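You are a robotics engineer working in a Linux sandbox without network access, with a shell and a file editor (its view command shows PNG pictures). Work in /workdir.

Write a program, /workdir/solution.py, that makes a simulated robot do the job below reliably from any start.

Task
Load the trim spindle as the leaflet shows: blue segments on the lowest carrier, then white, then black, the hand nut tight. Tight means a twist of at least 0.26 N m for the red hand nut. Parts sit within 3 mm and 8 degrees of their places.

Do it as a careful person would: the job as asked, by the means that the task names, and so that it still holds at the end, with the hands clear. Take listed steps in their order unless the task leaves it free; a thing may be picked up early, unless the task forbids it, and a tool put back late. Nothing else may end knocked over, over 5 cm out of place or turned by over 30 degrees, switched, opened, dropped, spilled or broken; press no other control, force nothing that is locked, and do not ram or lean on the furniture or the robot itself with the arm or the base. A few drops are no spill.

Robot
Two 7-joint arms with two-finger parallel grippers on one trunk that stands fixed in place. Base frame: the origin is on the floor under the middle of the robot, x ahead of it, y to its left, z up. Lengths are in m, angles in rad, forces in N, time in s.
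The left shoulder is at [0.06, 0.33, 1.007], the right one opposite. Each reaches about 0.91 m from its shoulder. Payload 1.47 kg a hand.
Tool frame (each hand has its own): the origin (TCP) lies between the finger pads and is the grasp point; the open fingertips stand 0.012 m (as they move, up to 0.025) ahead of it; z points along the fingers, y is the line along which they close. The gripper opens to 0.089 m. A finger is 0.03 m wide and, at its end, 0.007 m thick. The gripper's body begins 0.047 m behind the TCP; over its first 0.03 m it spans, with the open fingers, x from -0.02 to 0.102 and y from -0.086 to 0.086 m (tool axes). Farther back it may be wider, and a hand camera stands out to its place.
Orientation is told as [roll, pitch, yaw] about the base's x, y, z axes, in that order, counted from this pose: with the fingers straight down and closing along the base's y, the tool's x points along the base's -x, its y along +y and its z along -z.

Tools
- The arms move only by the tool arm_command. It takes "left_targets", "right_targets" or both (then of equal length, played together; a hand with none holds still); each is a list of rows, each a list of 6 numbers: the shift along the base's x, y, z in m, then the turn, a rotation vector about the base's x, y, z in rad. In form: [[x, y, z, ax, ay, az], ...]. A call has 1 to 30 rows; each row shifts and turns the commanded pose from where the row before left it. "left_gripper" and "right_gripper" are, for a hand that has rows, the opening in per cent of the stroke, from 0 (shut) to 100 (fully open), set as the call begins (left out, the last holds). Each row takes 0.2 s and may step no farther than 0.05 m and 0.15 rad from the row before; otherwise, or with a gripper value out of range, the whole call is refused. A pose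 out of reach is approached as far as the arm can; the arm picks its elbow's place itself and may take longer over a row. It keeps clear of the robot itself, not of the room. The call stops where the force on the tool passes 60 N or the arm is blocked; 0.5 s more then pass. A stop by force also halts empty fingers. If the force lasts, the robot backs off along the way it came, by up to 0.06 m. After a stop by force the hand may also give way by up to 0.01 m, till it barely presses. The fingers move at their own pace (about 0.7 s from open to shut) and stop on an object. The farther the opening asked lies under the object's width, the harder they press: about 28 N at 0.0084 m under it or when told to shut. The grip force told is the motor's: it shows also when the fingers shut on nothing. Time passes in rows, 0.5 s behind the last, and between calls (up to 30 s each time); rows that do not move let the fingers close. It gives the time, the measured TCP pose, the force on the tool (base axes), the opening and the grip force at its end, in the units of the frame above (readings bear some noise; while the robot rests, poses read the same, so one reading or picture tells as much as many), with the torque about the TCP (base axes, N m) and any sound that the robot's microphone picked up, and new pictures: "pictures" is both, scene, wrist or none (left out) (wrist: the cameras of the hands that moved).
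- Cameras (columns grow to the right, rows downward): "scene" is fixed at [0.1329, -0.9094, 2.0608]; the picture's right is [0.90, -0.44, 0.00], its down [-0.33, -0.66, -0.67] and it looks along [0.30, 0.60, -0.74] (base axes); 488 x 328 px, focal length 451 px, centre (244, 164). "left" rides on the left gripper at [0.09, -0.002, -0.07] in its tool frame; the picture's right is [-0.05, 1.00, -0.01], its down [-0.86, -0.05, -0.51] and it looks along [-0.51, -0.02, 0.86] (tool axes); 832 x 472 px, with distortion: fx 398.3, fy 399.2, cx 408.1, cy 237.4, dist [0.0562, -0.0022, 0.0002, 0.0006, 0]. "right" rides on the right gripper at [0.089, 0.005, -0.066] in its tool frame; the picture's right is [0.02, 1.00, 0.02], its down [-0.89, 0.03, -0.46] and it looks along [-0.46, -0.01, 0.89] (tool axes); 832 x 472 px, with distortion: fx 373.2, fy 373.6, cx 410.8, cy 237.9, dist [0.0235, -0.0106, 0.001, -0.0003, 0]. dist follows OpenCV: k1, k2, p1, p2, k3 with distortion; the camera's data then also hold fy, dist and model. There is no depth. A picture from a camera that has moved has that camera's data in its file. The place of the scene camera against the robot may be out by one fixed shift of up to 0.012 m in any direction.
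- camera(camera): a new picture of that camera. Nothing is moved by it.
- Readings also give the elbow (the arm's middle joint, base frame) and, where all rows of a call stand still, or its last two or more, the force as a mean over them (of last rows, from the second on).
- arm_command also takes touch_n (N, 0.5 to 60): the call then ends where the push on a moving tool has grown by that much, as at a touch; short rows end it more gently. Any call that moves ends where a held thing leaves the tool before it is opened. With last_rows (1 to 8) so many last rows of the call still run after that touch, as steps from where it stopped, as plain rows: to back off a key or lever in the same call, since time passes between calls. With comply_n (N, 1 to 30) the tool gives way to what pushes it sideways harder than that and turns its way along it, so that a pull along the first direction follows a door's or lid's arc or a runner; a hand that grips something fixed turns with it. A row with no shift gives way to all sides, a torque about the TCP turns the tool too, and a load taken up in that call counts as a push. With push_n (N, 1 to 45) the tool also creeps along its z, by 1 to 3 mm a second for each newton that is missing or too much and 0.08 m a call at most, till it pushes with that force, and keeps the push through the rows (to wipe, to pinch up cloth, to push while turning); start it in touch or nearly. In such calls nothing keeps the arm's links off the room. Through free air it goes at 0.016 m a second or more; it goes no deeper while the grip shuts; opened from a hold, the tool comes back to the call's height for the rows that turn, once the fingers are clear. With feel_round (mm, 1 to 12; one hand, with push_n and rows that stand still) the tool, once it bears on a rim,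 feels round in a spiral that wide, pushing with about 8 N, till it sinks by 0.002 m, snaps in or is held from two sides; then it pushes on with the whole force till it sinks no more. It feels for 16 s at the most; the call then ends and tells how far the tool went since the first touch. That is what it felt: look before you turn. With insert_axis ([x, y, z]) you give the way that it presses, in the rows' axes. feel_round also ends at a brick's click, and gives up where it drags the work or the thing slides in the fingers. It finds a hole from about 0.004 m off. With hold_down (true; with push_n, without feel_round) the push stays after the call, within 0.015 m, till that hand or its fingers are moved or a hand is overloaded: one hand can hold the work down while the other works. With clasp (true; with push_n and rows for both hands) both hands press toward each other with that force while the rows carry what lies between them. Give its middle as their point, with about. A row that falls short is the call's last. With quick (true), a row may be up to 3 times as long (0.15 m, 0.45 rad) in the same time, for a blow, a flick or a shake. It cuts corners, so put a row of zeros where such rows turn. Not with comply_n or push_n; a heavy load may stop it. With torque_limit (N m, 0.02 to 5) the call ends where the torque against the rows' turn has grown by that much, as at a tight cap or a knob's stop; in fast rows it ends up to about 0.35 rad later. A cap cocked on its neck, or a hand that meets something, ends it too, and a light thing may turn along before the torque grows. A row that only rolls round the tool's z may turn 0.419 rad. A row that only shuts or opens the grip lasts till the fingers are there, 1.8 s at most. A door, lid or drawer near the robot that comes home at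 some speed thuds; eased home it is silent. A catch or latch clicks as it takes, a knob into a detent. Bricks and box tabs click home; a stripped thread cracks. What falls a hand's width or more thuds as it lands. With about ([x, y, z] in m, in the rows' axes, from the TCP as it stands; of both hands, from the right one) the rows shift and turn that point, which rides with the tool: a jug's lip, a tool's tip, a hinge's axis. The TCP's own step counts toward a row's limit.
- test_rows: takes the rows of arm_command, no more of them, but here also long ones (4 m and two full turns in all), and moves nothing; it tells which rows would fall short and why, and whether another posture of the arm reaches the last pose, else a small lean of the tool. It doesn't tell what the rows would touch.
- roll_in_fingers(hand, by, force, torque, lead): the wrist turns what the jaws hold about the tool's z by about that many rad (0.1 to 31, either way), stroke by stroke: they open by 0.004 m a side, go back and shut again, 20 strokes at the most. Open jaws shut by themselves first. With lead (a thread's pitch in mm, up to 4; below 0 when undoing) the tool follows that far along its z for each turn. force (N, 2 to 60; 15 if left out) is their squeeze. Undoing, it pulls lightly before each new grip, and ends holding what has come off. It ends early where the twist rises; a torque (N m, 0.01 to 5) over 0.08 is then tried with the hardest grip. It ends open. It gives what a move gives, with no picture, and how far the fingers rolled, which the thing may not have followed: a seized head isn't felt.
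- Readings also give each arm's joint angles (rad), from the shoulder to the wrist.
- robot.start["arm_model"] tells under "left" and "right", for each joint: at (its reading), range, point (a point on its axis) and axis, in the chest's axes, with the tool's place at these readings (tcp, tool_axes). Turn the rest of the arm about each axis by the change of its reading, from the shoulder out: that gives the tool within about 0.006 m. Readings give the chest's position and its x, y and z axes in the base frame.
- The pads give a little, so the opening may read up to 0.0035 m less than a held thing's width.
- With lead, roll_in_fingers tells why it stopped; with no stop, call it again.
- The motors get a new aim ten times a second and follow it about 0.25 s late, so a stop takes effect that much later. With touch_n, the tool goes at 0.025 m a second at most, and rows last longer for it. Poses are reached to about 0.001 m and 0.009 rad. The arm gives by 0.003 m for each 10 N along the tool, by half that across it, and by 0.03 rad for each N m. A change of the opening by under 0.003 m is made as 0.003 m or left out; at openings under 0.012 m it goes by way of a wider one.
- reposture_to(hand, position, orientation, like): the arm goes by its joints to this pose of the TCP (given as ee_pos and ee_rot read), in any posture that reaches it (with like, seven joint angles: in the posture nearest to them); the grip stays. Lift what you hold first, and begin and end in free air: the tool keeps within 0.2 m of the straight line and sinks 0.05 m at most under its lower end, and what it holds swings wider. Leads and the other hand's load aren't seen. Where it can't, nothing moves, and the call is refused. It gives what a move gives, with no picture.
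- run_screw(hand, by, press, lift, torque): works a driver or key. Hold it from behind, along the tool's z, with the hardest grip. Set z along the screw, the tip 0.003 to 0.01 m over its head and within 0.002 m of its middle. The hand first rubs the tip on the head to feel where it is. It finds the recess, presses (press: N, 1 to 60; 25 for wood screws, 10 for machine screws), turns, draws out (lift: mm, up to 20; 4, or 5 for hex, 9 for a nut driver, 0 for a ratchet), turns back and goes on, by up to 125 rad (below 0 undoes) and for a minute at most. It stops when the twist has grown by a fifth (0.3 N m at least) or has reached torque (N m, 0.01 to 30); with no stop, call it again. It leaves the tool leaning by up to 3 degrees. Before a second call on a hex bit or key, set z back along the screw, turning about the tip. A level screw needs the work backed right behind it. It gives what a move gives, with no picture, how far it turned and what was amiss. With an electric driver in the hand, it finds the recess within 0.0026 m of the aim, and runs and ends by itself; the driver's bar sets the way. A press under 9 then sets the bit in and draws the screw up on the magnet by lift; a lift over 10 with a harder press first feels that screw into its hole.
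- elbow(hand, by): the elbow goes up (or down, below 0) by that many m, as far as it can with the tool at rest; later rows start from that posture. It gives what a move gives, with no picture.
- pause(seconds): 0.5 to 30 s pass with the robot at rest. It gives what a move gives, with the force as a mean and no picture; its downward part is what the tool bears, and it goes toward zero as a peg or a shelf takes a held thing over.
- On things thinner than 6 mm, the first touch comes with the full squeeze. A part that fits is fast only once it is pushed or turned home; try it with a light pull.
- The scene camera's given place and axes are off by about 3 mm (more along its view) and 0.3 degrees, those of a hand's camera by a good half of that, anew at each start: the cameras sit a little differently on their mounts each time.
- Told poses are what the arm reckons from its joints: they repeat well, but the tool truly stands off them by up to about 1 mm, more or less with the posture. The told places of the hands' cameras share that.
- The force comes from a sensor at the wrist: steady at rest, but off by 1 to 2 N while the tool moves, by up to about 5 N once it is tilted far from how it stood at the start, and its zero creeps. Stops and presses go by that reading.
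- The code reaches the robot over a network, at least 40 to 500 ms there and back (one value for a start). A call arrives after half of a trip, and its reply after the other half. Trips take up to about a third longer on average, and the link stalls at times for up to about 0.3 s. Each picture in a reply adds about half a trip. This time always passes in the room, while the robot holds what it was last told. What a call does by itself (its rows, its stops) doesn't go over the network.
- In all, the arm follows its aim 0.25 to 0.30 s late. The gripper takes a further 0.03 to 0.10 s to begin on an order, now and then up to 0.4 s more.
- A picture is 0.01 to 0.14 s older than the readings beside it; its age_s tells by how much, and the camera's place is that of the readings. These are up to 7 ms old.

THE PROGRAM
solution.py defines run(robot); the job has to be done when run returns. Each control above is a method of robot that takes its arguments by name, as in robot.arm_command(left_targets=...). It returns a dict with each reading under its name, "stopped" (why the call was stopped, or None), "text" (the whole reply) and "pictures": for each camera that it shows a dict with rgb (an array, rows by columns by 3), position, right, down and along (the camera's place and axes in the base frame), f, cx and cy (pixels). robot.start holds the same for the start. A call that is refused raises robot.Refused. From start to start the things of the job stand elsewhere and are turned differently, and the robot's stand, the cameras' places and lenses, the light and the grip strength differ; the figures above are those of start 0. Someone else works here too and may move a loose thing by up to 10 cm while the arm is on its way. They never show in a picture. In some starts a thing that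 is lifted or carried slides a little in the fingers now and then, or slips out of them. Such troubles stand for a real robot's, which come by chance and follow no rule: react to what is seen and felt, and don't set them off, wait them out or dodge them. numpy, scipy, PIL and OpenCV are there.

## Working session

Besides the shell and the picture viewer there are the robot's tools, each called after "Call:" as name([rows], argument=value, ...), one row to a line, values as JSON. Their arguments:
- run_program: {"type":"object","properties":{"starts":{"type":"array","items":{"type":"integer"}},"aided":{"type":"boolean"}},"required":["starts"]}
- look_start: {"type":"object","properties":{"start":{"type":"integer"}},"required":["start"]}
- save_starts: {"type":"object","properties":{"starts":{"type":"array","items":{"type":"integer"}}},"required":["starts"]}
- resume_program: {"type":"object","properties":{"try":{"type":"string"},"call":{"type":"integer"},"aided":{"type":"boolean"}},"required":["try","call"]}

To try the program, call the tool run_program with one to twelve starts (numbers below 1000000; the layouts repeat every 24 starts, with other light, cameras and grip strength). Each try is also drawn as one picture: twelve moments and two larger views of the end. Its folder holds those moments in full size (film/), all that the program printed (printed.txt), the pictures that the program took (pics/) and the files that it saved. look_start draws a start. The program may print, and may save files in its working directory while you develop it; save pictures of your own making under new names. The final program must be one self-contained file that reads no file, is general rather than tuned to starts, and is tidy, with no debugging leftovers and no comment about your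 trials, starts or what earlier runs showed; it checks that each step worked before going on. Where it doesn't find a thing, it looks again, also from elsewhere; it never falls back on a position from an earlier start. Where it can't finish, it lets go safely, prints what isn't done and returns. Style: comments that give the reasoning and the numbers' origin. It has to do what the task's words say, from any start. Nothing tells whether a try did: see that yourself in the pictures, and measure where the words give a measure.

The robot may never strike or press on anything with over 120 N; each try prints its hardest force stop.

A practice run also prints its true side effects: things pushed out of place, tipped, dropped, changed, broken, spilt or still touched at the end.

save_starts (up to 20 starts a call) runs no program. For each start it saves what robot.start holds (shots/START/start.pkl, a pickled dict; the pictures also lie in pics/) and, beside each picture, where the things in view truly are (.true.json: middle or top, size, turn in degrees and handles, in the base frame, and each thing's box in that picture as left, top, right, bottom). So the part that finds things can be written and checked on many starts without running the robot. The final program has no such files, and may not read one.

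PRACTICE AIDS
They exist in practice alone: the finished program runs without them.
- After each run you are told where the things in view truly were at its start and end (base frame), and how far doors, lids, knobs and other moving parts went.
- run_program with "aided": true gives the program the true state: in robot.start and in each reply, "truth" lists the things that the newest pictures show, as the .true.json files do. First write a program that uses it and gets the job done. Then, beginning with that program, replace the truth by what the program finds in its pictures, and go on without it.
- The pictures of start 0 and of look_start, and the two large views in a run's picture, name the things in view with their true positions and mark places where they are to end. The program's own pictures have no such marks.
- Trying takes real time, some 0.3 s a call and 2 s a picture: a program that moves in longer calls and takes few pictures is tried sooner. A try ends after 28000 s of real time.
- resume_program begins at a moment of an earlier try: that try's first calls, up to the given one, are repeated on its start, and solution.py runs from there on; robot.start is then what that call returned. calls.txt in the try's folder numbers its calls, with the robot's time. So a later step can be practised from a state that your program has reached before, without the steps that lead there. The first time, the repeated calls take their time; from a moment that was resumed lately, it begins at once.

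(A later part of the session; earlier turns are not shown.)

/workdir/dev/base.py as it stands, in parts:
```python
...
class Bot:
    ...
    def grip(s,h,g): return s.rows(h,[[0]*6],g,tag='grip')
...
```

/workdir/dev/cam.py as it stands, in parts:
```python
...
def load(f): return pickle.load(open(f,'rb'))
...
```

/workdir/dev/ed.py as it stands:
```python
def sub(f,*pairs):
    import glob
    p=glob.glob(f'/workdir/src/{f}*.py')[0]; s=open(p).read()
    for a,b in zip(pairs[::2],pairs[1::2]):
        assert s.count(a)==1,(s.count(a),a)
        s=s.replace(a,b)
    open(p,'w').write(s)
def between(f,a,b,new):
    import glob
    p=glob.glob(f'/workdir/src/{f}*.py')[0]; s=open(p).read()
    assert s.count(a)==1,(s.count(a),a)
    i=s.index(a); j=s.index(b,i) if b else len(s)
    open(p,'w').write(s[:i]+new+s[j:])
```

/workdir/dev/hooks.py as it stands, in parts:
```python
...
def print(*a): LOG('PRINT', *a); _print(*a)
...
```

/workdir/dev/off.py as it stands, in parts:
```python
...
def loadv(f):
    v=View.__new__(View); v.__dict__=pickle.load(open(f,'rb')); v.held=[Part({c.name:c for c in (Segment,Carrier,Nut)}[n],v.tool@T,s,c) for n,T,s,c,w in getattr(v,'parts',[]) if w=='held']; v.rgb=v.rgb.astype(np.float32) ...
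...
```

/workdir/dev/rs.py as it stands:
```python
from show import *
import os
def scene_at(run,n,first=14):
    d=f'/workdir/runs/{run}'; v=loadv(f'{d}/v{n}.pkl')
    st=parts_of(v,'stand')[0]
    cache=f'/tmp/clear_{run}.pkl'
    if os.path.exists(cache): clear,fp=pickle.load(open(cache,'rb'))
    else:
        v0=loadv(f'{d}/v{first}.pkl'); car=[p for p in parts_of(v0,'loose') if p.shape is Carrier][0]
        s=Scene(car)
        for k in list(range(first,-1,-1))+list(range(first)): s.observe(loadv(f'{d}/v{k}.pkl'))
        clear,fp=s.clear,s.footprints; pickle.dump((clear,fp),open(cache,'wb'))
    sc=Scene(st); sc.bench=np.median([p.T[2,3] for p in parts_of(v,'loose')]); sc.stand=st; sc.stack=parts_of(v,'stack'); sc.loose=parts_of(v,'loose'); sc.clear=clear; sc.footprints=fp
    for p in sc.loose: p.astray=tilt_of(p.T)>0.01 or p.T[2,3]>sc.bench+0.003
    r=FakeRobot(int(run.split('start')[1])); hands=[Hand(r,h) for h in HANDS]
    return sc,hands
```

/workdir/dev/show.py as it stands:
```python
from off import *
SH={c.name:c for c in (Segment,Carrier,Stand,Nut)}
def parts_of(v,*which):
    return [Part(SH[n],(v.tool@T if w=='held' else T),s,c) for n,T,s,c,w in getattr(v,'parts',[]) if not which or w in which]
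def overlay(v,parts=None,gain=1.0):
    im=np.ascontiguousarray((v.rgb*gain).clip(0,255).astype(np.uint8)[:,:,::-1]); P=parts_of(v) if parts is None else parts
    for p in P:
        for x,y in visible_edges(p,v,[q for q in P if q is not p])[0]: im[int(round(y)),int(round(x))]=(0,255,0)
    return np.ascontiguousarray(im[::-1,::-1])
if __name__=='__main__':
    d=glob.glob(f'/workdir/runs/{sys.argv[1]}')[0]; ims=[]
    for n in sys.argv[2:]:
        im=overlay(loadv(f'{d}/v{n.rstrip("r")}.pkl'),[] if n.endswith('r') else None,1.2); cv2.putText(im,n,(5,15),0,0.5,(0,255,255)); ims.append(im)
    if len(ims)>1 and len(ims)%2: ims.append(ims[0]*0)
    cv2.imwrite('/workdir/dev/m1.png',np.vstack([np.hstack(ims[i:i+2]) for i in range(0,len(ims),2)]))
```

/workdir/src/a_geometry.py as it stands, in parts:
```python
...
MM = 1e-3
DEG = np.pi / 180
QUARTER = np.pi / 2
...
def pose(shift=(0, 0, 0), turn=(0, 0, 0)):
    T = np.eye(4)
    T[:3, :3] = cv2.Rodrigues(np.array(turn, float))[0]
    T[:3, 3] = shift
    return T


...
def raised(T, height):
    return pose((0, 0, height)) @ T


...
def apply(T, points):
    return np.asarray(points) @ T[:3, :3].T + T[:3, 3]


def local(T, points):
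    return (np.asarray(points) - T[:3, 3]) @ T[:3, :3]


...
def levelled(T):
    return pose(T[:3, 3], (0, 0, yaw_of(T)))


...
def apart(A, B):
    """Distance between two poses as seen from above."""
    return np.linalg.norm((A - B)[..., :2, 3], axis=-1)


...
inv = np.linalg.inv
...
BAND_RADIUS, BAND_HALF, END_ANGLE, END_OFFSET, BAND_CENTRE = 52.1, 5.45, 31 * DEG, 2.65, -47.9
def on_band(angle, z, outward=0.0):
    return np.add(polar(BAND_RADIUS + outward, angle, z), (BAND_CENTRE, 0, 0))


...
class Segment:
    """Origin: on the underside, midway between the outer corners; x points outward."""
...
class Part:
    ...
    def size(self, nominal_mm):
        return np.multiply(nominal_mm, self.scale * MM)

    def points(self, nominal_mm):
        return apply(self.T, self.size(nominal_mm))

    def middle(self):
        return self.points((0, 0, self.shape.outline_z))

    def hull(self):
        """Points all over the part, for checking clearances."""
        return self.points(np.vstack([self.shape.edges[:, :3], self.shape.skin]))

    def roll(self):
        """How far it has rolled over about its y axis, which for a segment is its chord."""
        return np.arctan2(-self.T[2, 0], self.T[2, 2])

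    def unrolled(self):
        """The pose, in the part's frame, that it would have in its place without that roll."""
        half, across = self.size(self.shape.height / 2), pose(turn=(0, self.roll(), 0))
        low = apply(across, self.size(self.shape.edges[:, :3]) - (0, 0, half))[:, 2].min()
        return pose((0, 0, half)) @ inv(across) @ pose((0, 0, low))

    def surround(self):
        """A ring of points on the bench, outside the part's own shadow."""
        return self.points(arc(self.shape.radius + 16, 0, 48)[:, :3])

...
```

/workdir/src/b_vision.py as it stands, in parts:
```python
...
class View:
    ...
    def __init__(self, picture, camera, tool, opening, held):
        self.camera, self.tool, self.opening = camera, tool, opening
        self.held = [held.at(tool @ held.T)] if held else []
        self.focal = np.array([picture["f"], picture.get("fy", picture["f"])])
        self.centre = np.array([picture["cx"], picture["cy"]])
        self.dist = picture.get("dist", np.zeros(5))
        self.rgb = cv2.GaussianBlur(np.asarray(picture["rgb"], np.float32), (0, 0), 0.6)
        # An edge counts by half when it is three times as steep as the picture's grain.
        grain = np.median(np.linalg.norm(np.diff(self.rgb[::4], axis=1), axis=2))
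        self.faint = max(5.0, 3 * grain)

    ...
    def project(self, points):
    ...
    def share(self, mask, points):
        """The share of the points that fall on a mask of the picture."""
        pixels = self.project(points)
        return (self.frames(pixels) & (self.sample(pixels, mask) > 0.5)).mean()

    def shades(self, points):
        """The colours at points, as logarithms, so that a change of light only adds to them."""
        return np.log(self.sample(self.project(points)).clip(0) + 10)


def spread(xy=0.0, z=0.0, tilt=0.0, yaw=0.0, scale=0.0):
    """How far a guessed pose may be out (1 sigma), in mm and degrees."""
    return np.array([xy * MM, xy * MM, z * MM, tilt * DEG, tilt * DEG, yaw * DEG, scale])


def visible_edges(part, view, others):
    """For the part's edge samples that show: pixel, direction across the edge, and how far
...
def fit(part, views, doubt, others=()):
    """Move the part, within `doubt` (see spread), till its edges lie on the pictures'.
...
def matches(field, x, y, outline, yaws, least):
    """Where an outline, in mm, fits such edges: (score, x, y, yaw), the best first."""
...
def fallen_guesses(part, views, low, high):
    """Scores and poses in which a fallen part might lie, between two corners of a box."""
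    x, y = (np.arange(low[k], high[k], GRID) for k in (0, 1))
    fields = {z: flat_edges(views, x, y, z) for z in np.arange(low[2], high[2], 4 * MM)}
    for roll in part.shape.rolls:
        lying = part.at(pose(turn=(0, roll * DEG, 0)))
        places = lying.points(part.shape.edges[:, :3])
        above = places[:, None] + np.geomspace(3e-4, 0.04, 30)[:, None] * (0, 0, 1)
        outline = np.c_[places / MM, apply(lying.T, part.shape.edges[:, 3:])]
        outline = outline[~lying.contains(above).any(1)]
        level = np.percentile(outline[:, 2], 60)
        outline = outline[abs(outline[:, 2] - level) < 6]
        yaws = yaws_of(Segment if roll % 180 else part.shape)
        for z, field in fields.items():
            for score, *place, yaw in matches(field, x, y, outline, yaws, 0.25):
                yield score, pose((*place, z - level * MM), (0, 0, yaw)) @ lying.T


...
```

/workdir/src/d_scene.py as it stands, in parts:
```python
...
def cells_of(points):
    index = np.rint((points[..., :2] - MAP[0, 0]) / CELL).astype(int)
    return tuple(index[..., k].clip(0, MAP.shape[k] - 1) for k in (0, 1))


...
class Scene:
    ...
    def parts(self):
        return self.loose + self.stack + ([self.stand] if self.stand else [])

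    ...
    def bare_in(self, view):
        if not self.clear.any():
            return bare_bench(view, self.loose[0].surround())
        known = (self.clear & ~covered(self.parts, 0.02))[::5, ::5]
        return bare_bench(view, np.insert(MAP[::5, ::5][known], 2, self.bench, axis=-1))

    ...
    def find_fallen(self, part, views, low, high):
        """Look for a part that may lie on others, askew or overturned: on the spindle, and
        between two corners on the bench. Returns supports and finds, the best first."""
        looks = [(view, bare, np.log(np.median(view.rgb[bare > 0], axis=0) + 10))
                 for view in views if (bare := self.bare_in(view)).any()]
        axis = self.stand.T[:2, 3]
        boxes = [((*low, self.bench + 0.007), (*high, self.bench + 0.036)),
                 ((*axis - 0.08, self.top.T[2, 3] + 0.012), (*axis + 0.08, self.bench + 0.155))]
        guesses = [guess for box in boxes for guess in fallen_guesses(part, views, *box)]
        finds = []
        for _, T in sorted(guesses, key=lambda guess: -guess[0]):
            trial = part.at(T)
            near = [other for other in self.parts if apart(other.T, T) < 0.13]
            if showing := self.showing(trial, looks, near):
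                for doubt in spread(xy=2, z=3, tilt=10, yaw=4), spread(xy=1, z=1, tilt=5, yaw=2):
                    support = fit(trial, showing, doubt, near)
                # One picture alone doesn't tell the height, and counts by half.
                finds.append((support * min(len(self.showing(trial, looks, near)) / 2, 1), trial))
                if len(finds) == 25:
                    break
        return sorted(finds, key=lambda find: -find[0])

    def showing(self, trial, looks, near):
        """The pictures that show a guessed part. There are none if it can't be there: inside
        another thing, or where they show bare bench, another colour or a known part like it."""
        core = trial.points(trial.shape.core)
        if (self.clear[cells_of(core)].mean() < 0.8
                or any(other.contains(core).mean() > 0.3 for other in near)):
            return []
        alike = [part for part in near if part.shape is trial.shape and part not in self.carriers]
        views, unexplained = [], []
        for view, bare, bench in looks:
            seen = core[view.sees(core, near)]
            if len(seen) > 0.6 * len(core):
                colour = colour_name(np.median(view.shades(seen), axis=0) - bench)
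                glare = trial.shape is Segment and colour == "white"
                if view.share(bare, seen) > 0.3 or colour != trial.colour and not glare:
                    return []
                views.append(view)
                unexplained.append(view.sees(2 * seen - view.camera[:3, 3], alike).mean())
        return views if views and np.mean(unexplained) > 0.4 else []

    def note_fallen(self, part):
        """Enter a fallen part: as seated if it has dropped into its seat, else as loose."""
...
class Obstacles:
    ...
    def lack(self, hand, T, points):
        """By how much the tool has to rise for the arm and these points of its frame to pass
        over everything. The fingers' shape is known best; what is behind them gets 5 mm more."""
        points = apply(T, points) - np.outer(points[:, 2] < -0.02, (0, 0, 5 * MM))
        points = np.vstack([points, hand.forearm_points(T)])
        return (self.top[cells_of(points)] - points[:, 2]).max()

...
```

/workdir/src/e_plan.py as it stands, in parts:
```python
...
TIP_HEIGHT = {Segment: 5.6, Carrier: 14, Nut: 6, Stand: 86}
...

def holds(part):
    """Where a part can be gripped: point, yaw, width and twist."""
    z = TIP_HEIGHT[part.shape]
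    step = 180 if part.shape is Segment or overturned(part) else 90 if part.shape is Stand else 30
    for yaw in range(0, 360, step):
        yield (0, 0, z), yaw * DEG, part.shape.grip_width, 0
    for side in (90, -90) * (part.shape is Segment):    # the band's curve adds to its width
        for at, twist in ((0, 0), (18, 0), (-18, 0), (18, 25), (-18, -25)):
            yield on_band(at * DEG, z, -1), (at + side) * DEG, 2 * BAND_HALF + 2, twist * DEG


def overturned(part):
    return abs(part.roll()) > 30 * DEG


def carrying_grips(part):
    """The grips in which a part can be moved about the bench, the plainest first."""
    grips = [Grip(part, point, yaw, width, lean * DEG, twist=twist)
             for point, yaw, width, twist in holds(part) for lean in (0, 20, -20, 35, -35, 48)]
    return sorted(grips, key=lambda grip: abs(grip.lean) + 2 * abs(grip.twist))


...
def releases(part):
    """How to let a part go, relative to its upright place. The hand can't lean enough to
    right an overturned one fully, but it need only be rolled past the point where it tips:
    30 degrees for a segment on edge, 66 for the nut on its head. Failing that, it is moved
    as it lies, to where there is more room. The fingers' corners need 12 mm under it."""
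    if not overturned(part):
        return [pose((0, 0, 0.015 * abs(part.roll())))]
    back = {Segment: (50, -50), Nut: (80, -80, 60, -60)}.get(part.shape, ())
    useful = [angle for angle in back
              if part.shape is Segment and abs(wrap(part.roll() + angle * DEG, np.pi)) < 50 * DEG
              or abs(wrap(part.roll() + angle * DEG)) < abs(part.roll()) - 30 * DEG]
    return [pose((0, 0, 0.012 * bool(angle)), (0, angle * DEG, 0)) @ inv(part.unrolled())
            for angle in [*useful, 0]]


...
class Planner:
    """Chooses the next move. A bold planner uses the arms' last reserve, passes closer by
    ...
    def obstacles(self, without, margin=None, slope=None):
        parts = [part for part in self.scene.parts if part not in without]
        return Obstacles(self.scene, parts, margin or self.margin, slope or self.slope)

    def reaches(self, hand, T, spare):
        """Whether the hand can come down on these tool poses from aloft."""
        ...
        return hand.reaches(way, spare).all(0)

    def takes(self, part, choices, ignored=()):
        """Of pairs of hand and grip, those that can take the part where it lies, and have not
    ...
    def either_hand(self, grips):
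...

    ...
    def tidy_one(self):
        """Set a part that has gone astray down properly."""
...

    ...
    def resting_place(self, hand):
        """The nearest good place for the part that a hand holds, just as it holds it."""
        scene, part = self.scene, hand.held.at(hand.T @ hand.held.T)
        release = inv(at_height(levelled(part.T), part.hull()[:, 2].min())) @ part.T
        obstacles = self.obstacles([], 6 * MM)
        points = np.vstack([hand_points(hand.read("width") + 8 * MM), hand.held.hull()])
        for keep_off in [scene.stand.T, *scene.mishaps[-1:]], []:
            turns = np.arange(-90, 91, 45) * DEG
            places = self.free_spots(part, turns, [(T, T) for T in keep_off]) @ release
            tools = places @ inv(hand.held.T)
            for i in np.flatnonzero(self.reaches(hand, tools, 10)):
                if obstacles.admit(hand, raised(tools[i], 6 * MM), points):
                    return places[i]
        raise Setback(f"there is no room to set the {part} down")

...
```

```bash
cd /workdir; for s in 3 7; do tail -12 runs/022_start$s/log.txt | sed 's/np.float64//g' | cut -c1-170; done; echo; tail -32 runs/022_start4/log.txt | sed 's/np.float64//g' | cut -c1-170; tail -22 runs/022_start4/calls_log.txt | cut -c1-250 | head -12
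```

```text
 556.9 v58 examine nut [(0.74), (0.74), (0.74), (0.74)] [571.7  30.2 732.6]mm [ -2.1 -10.3  -0. ]deg
 556.9 v58 PRINT   stray [('nut', -10, 10)]
 556.9 v58 MOVE nut at [0.572, 0.03] -0 right lean -35 w 37 tw 0 -> [0.552, 0.066] -0
 581.7 v58 way 11 0.03809 [50 50 50 58]
 585.5 v59 held nut [0.55 0.56] [-0.9 -0.2  1.1]mm [-1.1 -0.3 -0. ]deg
 605.0 v60 PRINT DROP blue segment h 40
 657.0 v71 coarse [((0.52), [0.749, -0.293, 0.738]), ((0.52), [0.736, -0.296, 0.74]), ((0.52), [0.749, -0.293, 0.738])]
 705.4 v74 examine blue segment [(0.38), (0.37), (0.36), (0.36)] [ 739.3 -295.1  734.4]mm [ -90.4  -17.6 -134.1]deg
 777.2 v85 coarse [((0.46), [0.737, -0.296, 0.742]), ((0.46), [0.75, -0.293, 0.742]), ((0.44), [0.75, -0.294, 0.741])]
 825.1 v88 examine blue segment [(0.39), (0.38), (0.36), (0.35)] [ 738.1 -295.6  736.8]mm [ -92.   -22.5 -138.1]deg
 825.1 v88 PRINT MISSING
 825.1 v88 PRINT The spindle is loaded and its nut is tight.
 212.4 v23 examine nut [(0.72), (0.72), (0.72), (0.72)] [558.  318.6 730.6]mm [0.3 0.3 0. ]deg
 237.9 v24 PRINT DROP black segment h 27
 261.0 v28 examine black segment [(0.43), (0.19), (0.18), (0.18)] [546.7  58.7 734.3]mm [-87.2 -52.1 -83.9]deg
 300.1 v31 coarse [((0.34), [0.813, 0.225, 0.742]), ((0.33), [0.81, 0.233, 0.738]), ((0.32), [0.754, 0.463, 0.745])]
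 349.9 v34 examine black segment [(0.32), (0.32), (0.31), (0.29)] [798.7 230.7 738. ]mm [132.5  -8.5 116.6]deg
 385.7 v37 examine black segment [(0.38), (0.37), (0.36), (0.35)] [757.6 398.2 758.9]mm [-118.3  -11.4 -121.9]deg
 440.2 v44 examine black segment [(0.43), (0.2), (0.19), (0.18)] [546.9  58.7 734.1]mm [-87.1 -52.3 -83.9]deg
 476.7 v47 coarse [((0.36), [0.653, 0.168, 0.737]), ((0.35), [0.793, -0.128, 0.76]), ((0.35), [0.654, 0.169, 0.733])]
 525.9 v50 examine black segment [(0.3), (0.3), (0.28), (0.28)] [653.4 168.8 732.6]mm [-9.5 16.1 19.1]deg
 561.6 v53 examine black segment [(0.0), (0.0), (0.0), (0.0)] [735.5 -58.  746.8]mm [  5.8 -82.3  16.4]deg
 561.6 v53 PRINT MISSING
 561.6 v53 PRINT The spindle is loaded and its nut is tight.

1378.8 v141 held blue segment [0.2  0.44] [-1.  -0.9  3.9]mm [ 0.7 -1.7 -0.6]deg
1439.5 v152 coarse [((0.52), [0.543, -0.139, 0.74]), ((0.52), [0.53, -0.144, 0.741]), ((0.51), [0.53, -0.144, 0.741])]
1488.7 v155 examine blue segment [(0.5), (0.49), (0.49), (0.49)] [ 542.5 -138.9  740.8]mm [ 114.9   16.1 -106.8]deg
1488.7 v155 PRINT   stray [('blue segment', 92, 92)]
1488.7 v155 MOVE blue segment at [0.542, -0.139] -147 left lean 0 w 14 tw 0 -> [0.543, -0.142] -177
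1529.0 v155 way 7 0.001891 [50 50 56]
1532.0 v156 held blue segment [0.27 0.44] [-0.9  0.8  4.1]mm [ 1.6 -1.3 -0.2]deg
1589.5 v167 coarse [((0.52), [0.543, -0.144, 0.741]), ((0.52), [0.529, -0.145, 0.741]), ((0.52), [0.529, -0.145, 0.741])]
1638.7 v170 examine blue segment [(0.5), (0.5), (0.48), (0.48)] [ 542.3 -144.1  740.9]mm [-124.3  -12.8  125.4]deg
1638.7 v170 PRINT   stray [('blue segment', 90, 90)]
1638.7 v170 MOVE blue segment at [0.542, -0.144] 176 right lean 0 w 14 tw 0 -> [0.543, -0.143] 176
1674.3 v170 way 7 0.005901 [50 50 56]
1677.3 v171 held blue segment [0.14 0.38] [-1.3 -1.3  3.9]mm [ 0.7  0.  -0.9]deg
1737.9 v182 coarse [((0.49), [0.543, -0.145, 0.741]), ((0.49), [0.529, -0.144, 0.741]), ((0.49), [0.529, -0.144, 0.741])]
1787.1 v185 examine blue segment [(0.52), (0.52), (0.51), (0.51)] [ 543.  -145.5  740.8]mm [-121.8   -5.3  121. ]deg
1787.1 v185 PRINT   stray [('blue segment', 90, 90)]
1787.1 v185 MOVE blue segment at [0.543, -0.146] 168 right lean 0 w 14 tw 0 -> [0.543, -0.143] 168
1823.6 v185 way 7 0.006557 [50 50 56]
1826.5 v186 held blue segment [0.13 0.37] [-1.2 -1.3  3.2]mm [-0.7  1.6 -0.6]deg
1886.4 v197 coarse [((0.51), [0.542, -0.144, 0.741]), ((0.51), [0.529, -0.141, 0.741]), ((0.51), [0.529, -0.141, 0.741])]
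1935.8 v200 examine blue segment [(0.53), (0.53), (0.53), (0.53)] [ 541.9 -143.5  740.4]mm [-123.1   22.1  126.3]deg
1935.8 v200 PRINT   stray [('blue segment', 89, 89)]
1935.8 v200 MOVE blue segment at [0.542, -0.143] 177 left lean 0 w 14 tw 0 -> [0.543, -0.142] 177
1976.7 v200 way 7 0.003759 [50 50 57]
1979.7 v201 held blue segment [0.18 0.44] [-1.1 -0.5  3.8]mm [ 0.7 -0.5 -0.5]deg
2037.6 v212 coarse [((0.51), [0.542, -0.145, 0.741]), ((0.5), [0.528, -0.144, 0.741]), ((0.5), [0.542, -0.145, 0.741])]
2086.9 v215 examine blue segment [(0.53), (0.53), (0.53), (0.53)] [ 527.5 -144.4  740.7]mm [ 8.2 89.8  4.3]deg
2086.9 v215 PRINT   stray [('blue segment', 90, 90)]
2086.9 v215 MOVE blue segment at [0.528, -0.144] 5 right lean 0 w 14 tw 0 -> [0.529, -0.143] 5
2128.0 v215 way 7 0.00631 [50 50 57]
2130.9 v216 held blue segment [0.2  0.45] [-1.8 -1.2  3.6]mm [ 0.8  0.4 -0.2]deg
2136.1 v216 PRINT The spindle is loaded and its nut is tight.
592 2003.7 rep {} -> [ 340.3  330.3 1037.5] [  0.    0.  179.9] F[-1.0, 0.2, -0.7] T[-0.04, -0.14, 0.01] w0.0224 g0.2 
593 2006.5 arm {'right_targets': '6x[217.3, 9.5, -21.8, -0.2, -30.0, 0.0]'} -> [ 556.5 -320.1 1015.4] [   0.1   30.  -180. ] F[-0.2, 0.2, 0.5] T[-0.04, 0.02, -0.02] w0.0889 g0.0 
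595 2010.3 arm {'right_targets': '5x[160.6, 10.3, -0.1, 0.1, 0.0, 0.1]'} -> [ 717.5 -309.8 1015.6] [   0.1   29.9 -180. ] F[-0.2, 0.0, 0.3] T[-0.01, 0.02, -0.01] w0.0889 g0.0 
597 2015.0 arm {'right_targets': '6x[-0.4, 230.0, -0.3, 0.1, -0.1, 0.0]'} -> [ 717.2  -81.1 1015.1] [   0.1   29.9 -179.8] F[-0.1, -0.1, 0.4] T[-0.01, 0.02, 0.0] w0.0889 g0.0 
599 2019.9 arm {'right_targets': '5x[-160.1, 1.3, 0.2, 0.1, -0.1, -0.2]'} -> [ 557.5  -78.1 1014.5] [  -0.2   30.2 -179.9] F[0.0, 0.2, 0.5] T[-0.04, 0.04, -0.02] w0.0889 g0.1 
601 2027.3 arm {'right_gripper': 100.0, 'right_targets': '21x[33.1, 28.3, -108.7, 22.2, 30.3, -83.0]'} -> [590.4 -50.  906.5] [-0.2  0.1 93. ] F[-0.1, 0.2, 0.3] T[-0.04, -0.01, 0.0] w0.0889 g0.1 
603 2032.5 arm {'right_gripper': 100.0, 'right_targets': '21x[0.2, 0.2, -0.7, -0.1, 0.3, 114.8]'} -> [590.2 -50.  906.2] [   0.3    0.  -152.2] F[0.0, 0.2, 0.5] T[-0.03, 0.01, 0.0] w0.0889 g0.1 
605 2037.6 arm {'right_gripper': 100.0, 'right_targets': '21x[0.4, 0.2, -0.4, 0.1, 0.4, 114.7]'} -> [590.4 -50.  906.5] [ -0.1  -0.4 -37.4] F[-0.3, 0.2, 0.3] T[-0.04, -0.03, -0.01] w0.0889 g0.0 
607 2074.6 arm {'right_gripper': 100.0, 'right_targets': '30x[-44.0, -85.3, -0.7, 0.8, -0.5, -212.6]'} -> [ 547.2 -136.5  907.3] [ -0.1   0.2 109.9] F[-0.2, 0.0, 0.5] T[0.01, -0.01, -0.01] w0.0889 g0.2 
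608 2076.5 arm {'right_gripper': 100.0, 'right_targets': '6x[-4.9, -9.5, -0.1, 0.0, 0.0, -23.6]'} -> [ 542.1 -146.2  906.4] [-0.1  0.1 86.6] F[0.0, 0.3, 0.7] T[-0.06, 0.02, 0.0] w0.0889 g0.0 
610 2081.7 arm {'right_gripper': 100.0, 'right_targets': '21x[-0.6, 1.4, -0.6, 0.0, 0.2, 114.5]'} -> [ 542.2 -144.4  906.8] [   0.1    0.3 -159.1] F[0.0, 0.2, 0.6] T[-0.04, 0.01, -0.01] w0.0889 g0.1 
612 2086.9 arm {'right_gripper': 100.0, 'right_targets': '21x[-0.7, -0.4, -1.0, -0.3, 0.3, 114.7]'} -> [ 542.1 -144.   905.1] [  0.1  -0.1 -44.3] F[0.2, 0.4, 0.6] T[-0.07, 0.05, -0.01] w0.0889 g0.1 
```

```bash
cd /workdir/dev; cat zoom.py | head -20; cat > z3.py <<'EOF'
from rs import *
def crop(v,p,parts=(),r=55,k=4):
    c=v.project(np.array([p]))[0]; M=np.array([[k,0,k*(r-c[0])],[0,k,k*(r-c[1])]],float)
    im=cv2.warpAffine((v.rgb*1.3).clip(0,255).astype(np.uint8)[:,:,::-1],M,(2*r*k,2*r*k),flags=cv2.INTER_CUBIC)
    for q in parts:
        for x,y in visible_edges(q,v,[])[0]@M[:,:2].T+M[:,2]: cv2.circle(im,(int(round(x)),int(round(y))),1,(0,255,0),-1)
    return im
if __name__=='__main__':
    rows=[]
    for run,ns,t,r,col in (('022_start3',(72,73,74),[739.3,-295.1,734.4],[-90.4,-17.6,-134.1],'blue'),('022_start7',(26,27,28),[546.7,58.7,734.3],[-87.2,-52.1,-83.9],'black'),('022_start4',(213,214,215),[527.5,-144.4,740.7],[8.2,89.8,4.3],'blue')):
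        vs=[loadv(f'/workdir/runs/{run}/v{n}.pkl') for n in ns]; p=Part(Segment,pose(np.array(t)*MM,np.array(r)*DEG),vs[0].parts[0][2],col)
        rows.append(np.hstack([crop(v,p.middle(),[p],r=75,k=3) for v in vs]))
    cv2.imwrite('m1.png',np.vstack(rows))
EOF
OMP_NUM_THREADS=1 python z3.py
```

```text
from show import *
def zoom(v,parts,c,k=3,w=270,h=150,gain=1.3):
    x0,y0=int(np.clip(c[0]-w/2,0,v.rgb.shape[1]-w)),int(np.clip(c[1]-h/2,0,v.rgb.shape[0]-h))
    im=cv2.resize(np.ascontiguousarray((v.rgb[y0:y0+h,x0:x0+w]*gain).clip(0,255).astype(np.uint8)[:,:,::-1]),None,fx=k,fy=k,interpolation=cv2.INTER_CUBIC)
    v2=copy.copy(v); v2.held=[]
    for p in parts:
        for x,y in visible_edges(p,v2,[q for q in parts if q is not p])[0]:
            cv2.circle(im,(int((x-x0+.5)*k),int((y-y0+.5)*k)),1,(0,255,0) if p.shape is Segment else (255,255,0),-1)
    return np.ascontiguousarray(im[::-1,::-1])
def sheet(ims,cols=2):
    while len(ims)%cols and len(ims)>1: ims.append(ims[0]*0)
    cv2.imwrite('/workdir/dev/m1.png',np.vstack([np.hstack(ims[i:i+cols]) for i in range(0,len(ims),cols)]))
if __name__=='__main__':
    d=glob.glob(f'/workdir/runs/{sys.argv[1]}')[0]; ims=[]
    for n in sys.argv[2:]:
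        v=loadv(f'{d}/v{n.rstrip("r")}.pkl'); im=zoom(v,[] if n.endswith('r') else parts_of(v),v.project(apply(v.tool,(0,0,.04)))); cv2.putText(im,n,(5,15),0,0.5,(0,255,255)); ims.append(im)
    sheet(ims)
```

View /workdir/dev/m1.png

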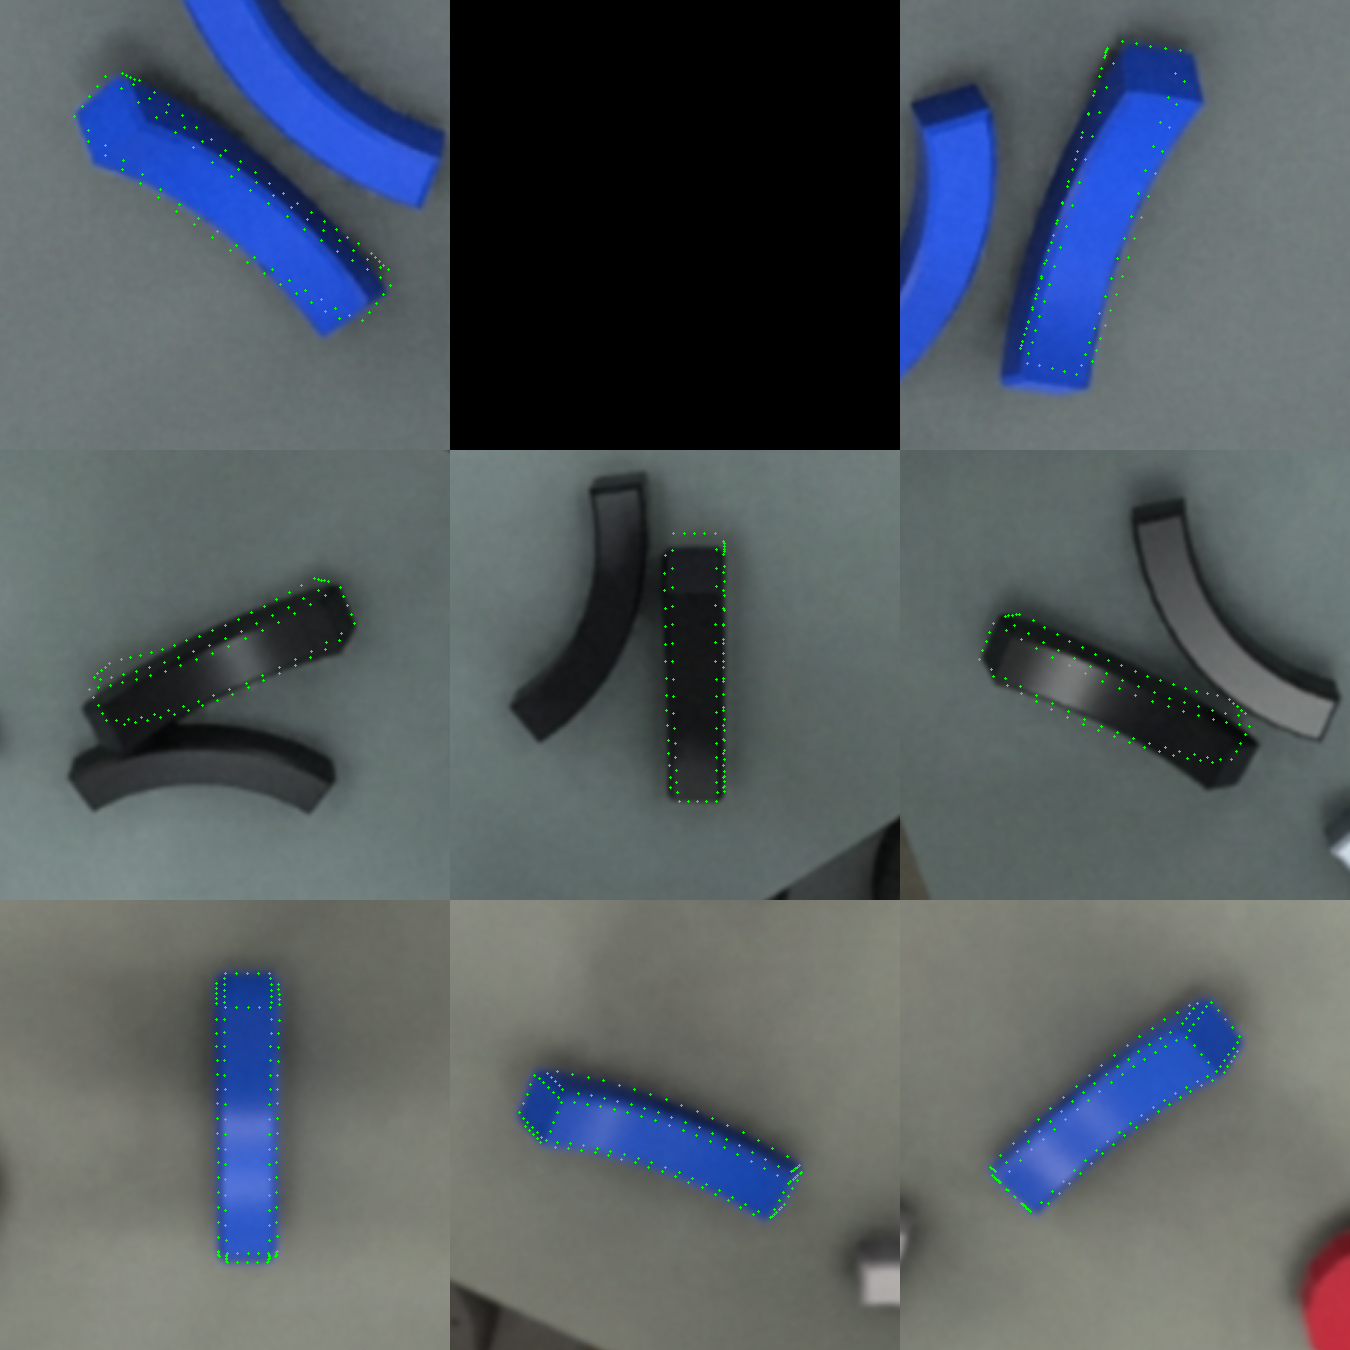

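```bash
cd /workdir/dev; cat tstray.py; cat > t2.py <<'EOF'
from rs import *
sc,hands=scene_at('022_start4',215)
p=Part(Segment,pose(np.array([527.5,-144.4,740.7])*MM,np.array([8.2,89.8,4.3])*DEG),sc.scale,'blue'); p.astray=True; sc.loose.append(p)
P=Planner(sc,hands,False)
g=P.takes(p,P.either_hand(carrying_grips(p))); print([(h.name[0],round(x.lean/DEG),round(x.width*1e3)) for h,x in g if x.width>0.03], sc.bench, sc.scale)
ob=P.obstacles([p])
for x in carrying_grips(p):
    if x.width>0.03:
        T=p.T@x.approach; print(round(x.lean/DEG),[(bool(P.reaches(h,T,16)),round(ob.lack(h,T,x.points)*1e3,1)) for h in hands], round((apply(T,x.points)[:,2].min()-sc.bench)*1e3,1))
EOF
OMP_NUM_THREADS=1 python t2.py
```

```text
from show import *
C=pickle.load(open('cases.pkl','rb'))
def setup(i):
    d=C[i]; vs=[loadv(f"{d['dir']}/v{d['n0']+k}.pkl") for k in range(4)]
    sc=Scene(Part(Carrier,pose((0,0,d['bench'])),d['scale'])); sc.loose=parts_of(vs[0],'loose'); sc.stack=parts_of(vs[0],'stack'); sc.stand=parts_of(vs[0],'stand')[0]
    sc.clear=d['clear']; sc.footprints=d['footprints']
    return d,vs,sc
def crop(v,c,parts,label,size=(130,110)):
    x,y=v.project(c); k=1.6; im=cv2.getRectSubPix((v.rgb*1.2).clip(0,255).astype(np.uint8),size,(float(x),float(y)))
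    im=cv2.resize(im[:,:,::-1],None,fx=k,fy=k,interpolation=cv2.INTER_CUBIC)
    for p in parts:
        for q in visible_edges(p,v,[])[0]:
            a,b=np.rint((q-(x,y)+np.array(size)/2)*k-0.5).astype(int)
            if 0<=a<im.shape[1] and 0<=b<im.shape[0]: im[b,a]=(0,255,0)
    cv2.putText(im,label,(3,14),0,0.45,(0,255,255)); return im
if __name__=='__main__':
  for i in map(int,sys.argv[1:]):
    d,vs,sc=setup(i); t0=time.time()
    part=Part(SH[d['shape']],np.eye(4),d['scale'],d['colour'])
    a=d['at'][:2,3]; w=0.3 if part.shape is Nut else 0.15
    F=sc.find_fallen(part,vs,a-w,a+w)
    out=[];seen=[]
    for sup,p in F:
        T=p.T
        if not sup: continue
        p=part.at(T); h=p.hull(); c=(h.min(0)+h.max(0))/2
        if any(np.linalg.norm(c-o)<0.012 for o in seen): continue
        seen.append(c)
        t=min(d['truth'],key=lambda t:np.linalg.norm(c-t['centre']))
        out.append(f"{sup:.2f} z{(c[2]-sc.bench)*1e3:.0f} t{tilt_of(T)/DEG:.0f} [{t['name'][:5]} {np.linalg.norm(c-t['centre'])*1e3:.0f}mm t{t['tilt']}{'*' if t in d['new'] else ''}]")
    print(i,f'{time.time()-t0:.0f}s',' | '.join(out[:3]),flush=True)
    if F:
        c=F[0][1].T[:3,3]; cv2.imwrite(f'/tmp/c{i}.png',np.vstack([crop(v,c,[F[0][1]],str(i)) for v in sorted(vs,key=lambda v:np.linalg.norm(v.camera[:2,3]-c[:2]))[:2]]))
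[] 0.7309073641293673 1.0702677295620948
0 [(False, np.float64(0.2)), (False, np.float64(0.2))] -0.2
0 [(False, np.float64(0.2)), (True, np.float64(0.2))] -0.2
20 [(False, np.float64(3.0)), (False, np.float64(3.0))] -3.0
-20 [(True, np.float64(3.0)), (False, np.float64(3.0))] -3.0
20 [(True, np.float64(3.0)), (False, np.float64(3.0))] -3.0
-20 [(False, np.float64(3.0)), (True, np.float64(3.0))] -3.0
35 [(False, np.float64(3.0)), (False, np.float64(3.0))] -3.0
-35 [(True, np.float64(3.0)), (False, np.float64(3.0))] -3.0
35 [(True, np.float64(3.0)), (False, np.float64(3.0))] -3.0
-35 [(False, np.float64(3.0)), (False, np.float64(3.0))] -3.0
48 [(False, np.float64(3.0)), (False, np.float64(3.0))] -3.0
48 [(True, np.float64(3.0)), (False, np.float64(3.0))] -3.0
```

```bash
cd /workdir/dev; cat > e3.py <<'EOF'
from ed import *
between('a','    def unrolled(self):','    def surround(self):','''    def overturned(self):
        return abs(self.roll()) > 30 * DEG

    def unrolled(self):
        """The pose, in the part's frame, that it would have in its place without that roll."""
        T = self.T @ pose(self.size((0, 0, self.shape.height / 2)), (0, -self.roll(), 0))
        T = levelled(T) if self.overturned() else T
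        return inv(self.T) @ T @ pose((0, 0, local(T, self.hull())[:, 2].min()))

''')
between('e','def holds(part):','def carrying_grips(part):','''def holds(part):
    """Where a part can be gripped: point, yaw, width and twist."""
    z, flat = TIP_HEIGHT[part.shape], not part.overturned()
    if part.shape is not Segment:
        for yaw in range(0, 360, 90 if part.shape is Stand else 30 if flat else 180):
            yield (0, 0, z), yaw * DEG, part.shape.grip_width, 0
        return
    for side in (90, -90):
        # End to end; on edge, one end is under 5 mm high. Or across the band, whose curve
        # adds 2 mm to its width.
        yield (0, 0, z if flat else 2.2), (90 + side) * DEG, Segment.grip_width, 0
        for at, twist in ((0, 0), (18, 0), (-18, 0), (18, 25), (-18, -25)):
            yield (on_band(at * DEG, z, -1) * (flat, 1, 1), (at * flat + side) * DEG,
                   2 * BAND_HALF + 2, twist * DEG)


''')
sub('e','if not overturned(part):','if not part.overturned():',
'key=lambda grip: abs(grip.lean) + 2 * abs(grip.twist))','key=lambda grip: abs(grip.lean) + 2 * abs(grip.twist) - grip.width)')
sub('b','''        for z, field in fields.items():
            for score, *place, yaw in matches(field, x, y, outline, yaws, 0.25):
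                yield score, pose((*place, z - level * MM), (0, 0, yaw)) @ lying.T
''','''        # On its round back a segment comes to rest with one end up, by 8 degrees.
        rocks = (8, -8) if (part.shape, roll) == (Segment, 90) else (0,)
        for z, field in fields.items():
            for (score, *place, yaw), rock in product(matches(field, x, y, outline, yaws, 0.25), rocks):
                yield score, (pose((*place, z - level * MM), (0, 0, yaw))
                              @ pose(turn=(rock * DEG, 0, 0)) @ lying.T)
''')
sub('d','''        if (self.clear[cells_of(core)].mean() < 0.8
''','''        if (self.clear[cells_of(core)].mean() < 0.8 or trial.hull()[:, 2].min() < self.bench - 3 * MM
''')
EOF
python e3.py; OMP_NUM_THREADS=1 python t2.py | head -3; cat > t3.py <<'EOF'
from z3 import *
rows=[]
for run,ns,at,col in (('022_start3',(72,73,74),[749,-293],'blue'),('022_start3',(86,87,88),[737,-296],'blue'),('022_start7',(26,27,28),[546.7,58.7],'black'),('022_start7',(42,43,44),[546.7,58.7],'black'),('022_start7',range(25,32),None,'black'),('022_start4',(213,214,215),[527.5,-144.4],'blue'),('021_start13',(169,170,171),[675,-247],'blue')):
    vs=[loadv(f'/workdir/runs/{run}/v{n}.pkl') for n in ns]; sc,hands=scene_at(run,ns[-1]); t=time.time()
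    if at: at=np.array(at)*MM; lo,hi=at-0.09,at+0.09
    else: area=np.vstack(sc.footprints)[:,:2]; lo,hi=area.min(0)-.12,area.max(0)+.12
    F=sc.find_fallen(Part(Segment,np.eye(4),sc.scale,col),vs,lo,hi)
    print(run,f'{time.time()-t:.0f}s',[(round(s,2),np.round(p.T[:2,3]*1e3).astype(int).tolist(),round(p.roll()/DEG),round((p.hull()[:,2].min()-sc.bench)*1e3,1)) for s,p in F[:4]],flush=True)
    p=F[0][1]; rows.append(np.hstack([crop(v,p.middle(),[p],r=60,k=2) for v in vs[:3]]))
    sc.note_fallen(p); m=Planner(sc,hands,False).tidy_one() or Planner(sc,hands,True).tidy_one()
    if m: print('  ->',m.hand.name,round(m.grip.lean/DEG),round(m.grip.width*1e3),m.place[:3,3],p.at(m.place).roll()/DEG)
rows.append(rows[0]*0); cv2.imwrite('m1.png',np.hstack([np.vstack(rows[:4]),np.vstack(rows[4:])]))
EOF
OMP_NUM_THREADS=1 python t3.py | sed 's/np.float64//g'
```

```text
[('l', 0, 67), ('r', 0, 67), ('l', 0, 67), ('r', 0, 67)] 0.7309073641293673 1.0702677295620948
0 [(True, np.float64(-1.3)), (True, np.float64(-1.3))] 1.3
0 [(True, np.float64(-1.3)), (True, np.float64(-1.3))] 1.3
022_start3 19s [((0.36), [745, -294], 3, (0.3)), ((0.36), [737, -295], -67, (-2.7)), ((0.36), [745, -294], 3, (-0.0)), ((0.35), [746, -292], -111, (4.4))]
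022_start3 19s [((0.36), [739, -295], -34, (-1.5)), ((0.36), [738, -295], -35, (-0.8)), ((0.34), [745, -294], 3, (0.1)), ((0.34), [745, -294], 3, (-0.3))]
  -> right 0 13 [ 0.662 -0.289  0.737] -34.129645015667094
022_start7 19s [((0.31), [645, 241], 3, (4.6)), ((0.18), [639, 232], -84, (0.7)), ((0.18), [636, 217], -97, (3.1)), ((0.18), [640, 220], -96, (0.2))]
  -> left 48 59 [0.552 0.21  0.732] -0.0
022_start7 19s [((0.18), [635, 233], -84, (-0.8)), ((0.18), [638, 221], -95, (-1.2)), ((0.18), [626, 235], -88, (-0.4)), ((0.18), [633, 226], -84, (6.8))]
  -> left 0 59 [0.552 0.205 0.745] -34.2746046517637
022_start7 57s [((0.32), [754, 463], -77, (5.4)), ((0.32), [791, 268], -96, (-1.8)), ((0.29), [803, 280], -93, (-0.9)), ((0.28), [804, 274], -95, (-0.6))]
022_start4 19s [((0.53), [528, -144], 90, (-1.1)), ((0.53), [541, -145], 90, (-1.1)), ((0.53), [528, -144], 90, (-1.1)), ((0.53), [541, -145], 90, (-1.1))]
  -> left 0 67 [ 0.552 -0.09   0.755] 140.72511936809215
021_start13 17s [((0.5), [676, -247], 89, (-0.7)), ((0.5), [669, -257], 91, (-0.7)), ((0.5), [669, -257], 91, (-0.8)), ((0.5), [676, -247], 89, (-0.7))]
  -> right -35 12 [ 0.605 -0.267  0.744] 88.63037250605993
```

```bash
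cd /workdir/dev; cat > t4.py <<'EOF'
from z3 import *
rows=[]
for run,ns,at,yaw,col in (('022_start3',(72,73,74),[743,-295],14,'blue'),('022_start7',(26,27,28),[550,64],65,'black')):
    vs=[loadv(f'/workdir/runs/{run}/v{n}.pkl') for n in ns]; sc,hands=scene_at(run,ns[-1]); at=np.array(at)*MM
    R=[]
    for rock in (-25,-16,-8,0,8,16,25):
        p=Part(Segment,pose((*at,0),(0,0,yaw*DEG))@pose(turn=(rock*DEG,0,0))@pose(turn=(0,QUARTER,0))@pose((0,0,-.0064)),sc.scale,col); p.T=raised(p.T,sc.bench-p.hull()[:,2].min())
        for doubt in spread(xy=2, z=3, tilt=10, yaw=4), spread(xy=1, z=1, tilt=5, yaw=2): s=fit(p,vs,doubt,sc.loose)
        R.append((s,p))
    s,p=max(R,key=lambda r:r[0]); print([round(r[0],2) for r in R],p.T[:3,3],p.roll()/DEG,np.arcsin(p.T[2,1])/DEG,(p.hull()[:,2].min()-sc.bench)*1e3)
    looks=[(view, bare, np.log(np.median(view.rgb[bare > 0], axis=0) + 10)) for view in vs if (bare := sc.bare_in(view)).any()]
    near=[o for o in sc.parts if apart(o.T,p.T)<.13]; core=p.points(Segment.core)
    print('showing',len(sc.showing(p,looks,near)),sc.clear[cells_of(core)].mean(),[(v.share(b,core),np.median(v.shades(core),0)-be) for v,b,be in looks])
    G=sorted(fallen_guesses(p,vs,(*at-.09,sc.bench+.007),(*at+.09,sc.bench+.036)),key=lambda g:-g[0])
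    V=[(sc_,T) for sc_,T in G if apart(T,p.T)<.03 and sc.showing(p.at(T),looks,near)]
    print(len(G),[(round(s,2),round(p.at(T).roll()/DEG),round((p.at(T).hull()[:,2].min()-sc.bench)*1e3),round(np.linalg.norm((p.at(T).hull().mean(0)-p.hull().mean(0))[:2])*1e3)) for s,T in V[:40]])
    rows.append(np.hstack([crop(v,p.middle(),[p],r=60,k=3) for v in vs[:3]]))
cv2.imwrite('m1.png',np.vstack(rows))
EOF
OMP_NUM_THREADS=1 python t4.py | sed 's/np.float64//g; s/np.float32//g'
```

```text
[(0.63), (0.63), (0.63), (0.63), (0.6), (0.43), (0.42)] [ 0.737 -0.295  0.741] 88.40352052738835 -8.340590408534322 -0.3116819614434885
showing 2 1.0 [((0.0), array([-0.853, -0.284,  0.613], dtype=float32)), ((0.0), array([-0.077, -0.081, -0.027], dtype=float32)), ((0.0), array([-0.895, -0.289,  0.572], dtype=float32))]
562 [((0.65), -90, 0, 1), ((0.65), -90, 0, 3), ((0.63), -90, 4, 5), ((0.62), -90, 4, 4), ((0.61), 0, 8, 2), ((0.61), 0, 4, 2), ((0.6), -90, 8, 6), ((0.6), -90, 8, 6), ((0.59), -90, 8, 8), ((0.59), -90, 8, 9), ((0.58), -90, 12, 9), ((0.58), 0, 0, 3), ((0.57), -90, 12, 12), ((0.56), -90, 12, 13), ((0.55), -90, 16, 14), ((0.55), -90, 12, 8), ((0.54), -90, 16, 15), ((0.53), -90, 16, 10), ((0.53), 0, 12, 3), ((0.53), -90, 12, 11), ((0.52), -90, 16, 11), ((0.52), -90, 16, 12), ((0.51), -90, 20, 17), ((0.5), -90, 20, 17), ((0.5), -50, 1, 5), ((0.5), -50, -3, 1), ((0.49), -90, 20, 13), ((0.48), -90, 20, 13), ((0.48), -50, 5, 6), ((0.48), -90, 20, 12), ((0.48), -90, 16, 15), ((0.48), -50, 5, 5), ((0.45), 90, 1, 3), ((0.45), 90, 1, 3), ((0.45), 90, -3, 1), ((0.45), 90, -3, 1), ((0.45), 90, 1, 1), ((0.45), 90, 1, 1), ((0.45), -50, 5, 11), ((0.45), 0, 16, 8)]
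[(0.53), (0.53), (0.53), (0.53), (0.53), (0.53), (0.31)] [0.547 0.059 0.74 ] 87.05483174528857 -7.688540844148421 -0.9939386973151221
showing 3 1.0 [((0.0), array([-1.096, -1.147, -1.145], dtype=float32)), ((0.0), array([-1.288, -1.372, -1.33 ], dtype=float32)), ((0.0), array([-0.921, -0.995, -0.935], dtype=float32))]
598 [((0.37), -90, 1, 1), ((0.37), -90, 1, 1), ((0.36), 0, 12, 20), ((0.35), -90, 13, 28), ((0.34), 90, -2, 1), ((0.34), 90, -2, 1), ((0.33), -50, 10, 30), ((0.32), -50, -2, 2), ((0.31), -50, -2, 3), ((0.31), 90, -2, 1), ((0.31), 90, -2, 1), ((0.3), 90, -2, 5), ((0.3), 90, -2, 5), ((0.3), -90, 21, 12), ((0.3), 0, 16, 18), ((0.3), -90, 9, 16), ((0.29), -90, 13, 16), ((0.29), 0, 20, 17), ((0.29), -90, 21, 13), ((0.28), -90, 17, 14), ((0.28), 0, 4, 18), ((0.28), 0, 0, 7), ((0.28), -90, 17, 28), ((0.28), 90, 2, 1), ((0.28), 90, 2, 1), ((0.27), 0, 4, 8), ((0.27), 90, 2, 1), ((0.27), 90, 2, 1), ((0.27), -90, 5, 14), ((0.27), 0, 16, 21), ((0.27), -90, 1, 16), ((0.27), -90, 21, 9), ((0.27), -50, 2, 1), ((0.26), -50, 2, 3), ((0.26), 0, 8, 10), ((0.26), -90, 5, 2), ((0.25), -50, 2, 15), ((0.25), 0, 24, 11), ((0.25), -90, 9, 5), ((0.25), -50, -2, 12)]
```

```bash
cd /workdir/dev; cat > e4.py <<'EOF'
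from ed import *
sub('b','''        # On its round back a segment comes to rest with one end up, by 8 degrees.
        rocks = (8, -8) if (part.shape, roll) == (Segment, 90) else (0,)
        for z, field in fields.items():
            for (score, *place, yaw), rock in product(matches(field, x, y, outline, yaws, 0.25), rocks):
                yield score, (pose((*place, z - level * MM), (0, 0, yaw))
                              @ pose(turn=(rock * DEG, 0, 0)) @ lying.T)
''','''        for z, field in fields.items():
            for score, *place, yaw in matches(field, x, y, outline, yaws, 0.22):
                yield score, part.at(pose((*place, z - level * MM), (0, 0, yaw)) @ lying.T)
''','"""Scores and poses in which a fallen part might lie, between two corners of a box."""','"""Scored guesses at how a fallen part lies, between two corners of a box."""')
between('d','''        finds = []
        for _, T in sorted(guesses''','''                for doubt in spread''','''        # Most things end on the bench itself. No one place and roll may use up all the tries.
        guesses.sort(key=lambda guess: 0.1 * (guess[1].bottom() > self.bench + 3 * MM) - guess[0])
        tried, finds = [], []
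        for _, trial in guesses:
            if sum(apart(T, trial.T) < 0.02 and np.allclose(T[2, :3], trial.T[2, :3])
                   for T in tried) >= 2:
                continue
            near = [other for other in self.parts if apart(other.T, trial.T) < 0.13]
            if showing := self.showing(trial, looks, near):
                tried.append(trial.T)
''')
sub('d','len(finds) == 25','len(finds) == 40','trial.hull()[:, 2].min()','trial.bottom()')
sub('e','part.hull()[:, 2].min()','part.bottom()')
sub('a','''    def roll(self):''','''    def bottom(self):
        return self.hull()[:, 2].min()

    def roll(self):''')
EOF
python e4.py; (OMP_NUM_THREADS=1 python t3.py | sed 's/np.float64//g' > /tmp/t3.out &) ; python -c "
import pickle;print(len(pickle.load(open('cases.pkl','rb'))))"; OMP_NUM_THREADS=1 timeout 560 python tstray.py 0 1 2 3 4 5 6 7 8 9 10 11; cat /tmp/t3.out
```

```text
47
0 18s 0.49 z9 t90 [black 1mm t90*] | 0.36 z15 t47 [black 46mm t0] | 0.32 z15 t59 [black 51mm t0]
1 18s 0.69 z62 t1 [black 1mm t0*] | 0.59 z11 t89 [black 2mm t90] | 0.38 z14 t45 [black 48mm t0]
2 19s 0.69 z5 t1 [blue  3mm t180*] | 0.28 z10 t47 [blue  18mm t180*] | 0.28 z74 t86 [white 28mm t0]
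3 18s 0.71 z6 t2 [black 2mm t0*] | 0.70 z63 t0 [black 1mm t0] | 0.28 z9 t19 [white 15mm t0]
4 18s 0.35 z5 t3 [blue  3mm t180*] | 0.26 z74 t84 [white 26mm t0] | 0.16 z8 t102 [blue  12mm t180*]
5 21s 0.66 z6 t2 [blue  1mm t180*] | 0.36 z9 t60 [blue  16mm t180*] | 0.29 z68 t57 [white 26mm t0]
6 17s 0.61 z11 t88 [black 2mm t90*] | 0.43 z57 t94 [black 7mm t70*] | 0.30 z12 t55 [black 49mm t0]
7 19s 0.47 z6 t2 [blue  7mm t0*]
8 20s 0.56 z11 t92 [blue  2mm t90*]
9 13s 0.36 z84 t166 [trim  19mm t0] | 0.18 z30 t20 [trim  15mm t0] | 0.16 z33 t162 [trim  18mm t0]
10 2s 0.61 z22 t11 [trim  6mm t11*]
11 3s 0.75 z29 t0 [trim  1mm t0*] | 0.25 z60 t11 [spind 16mm t0]
```

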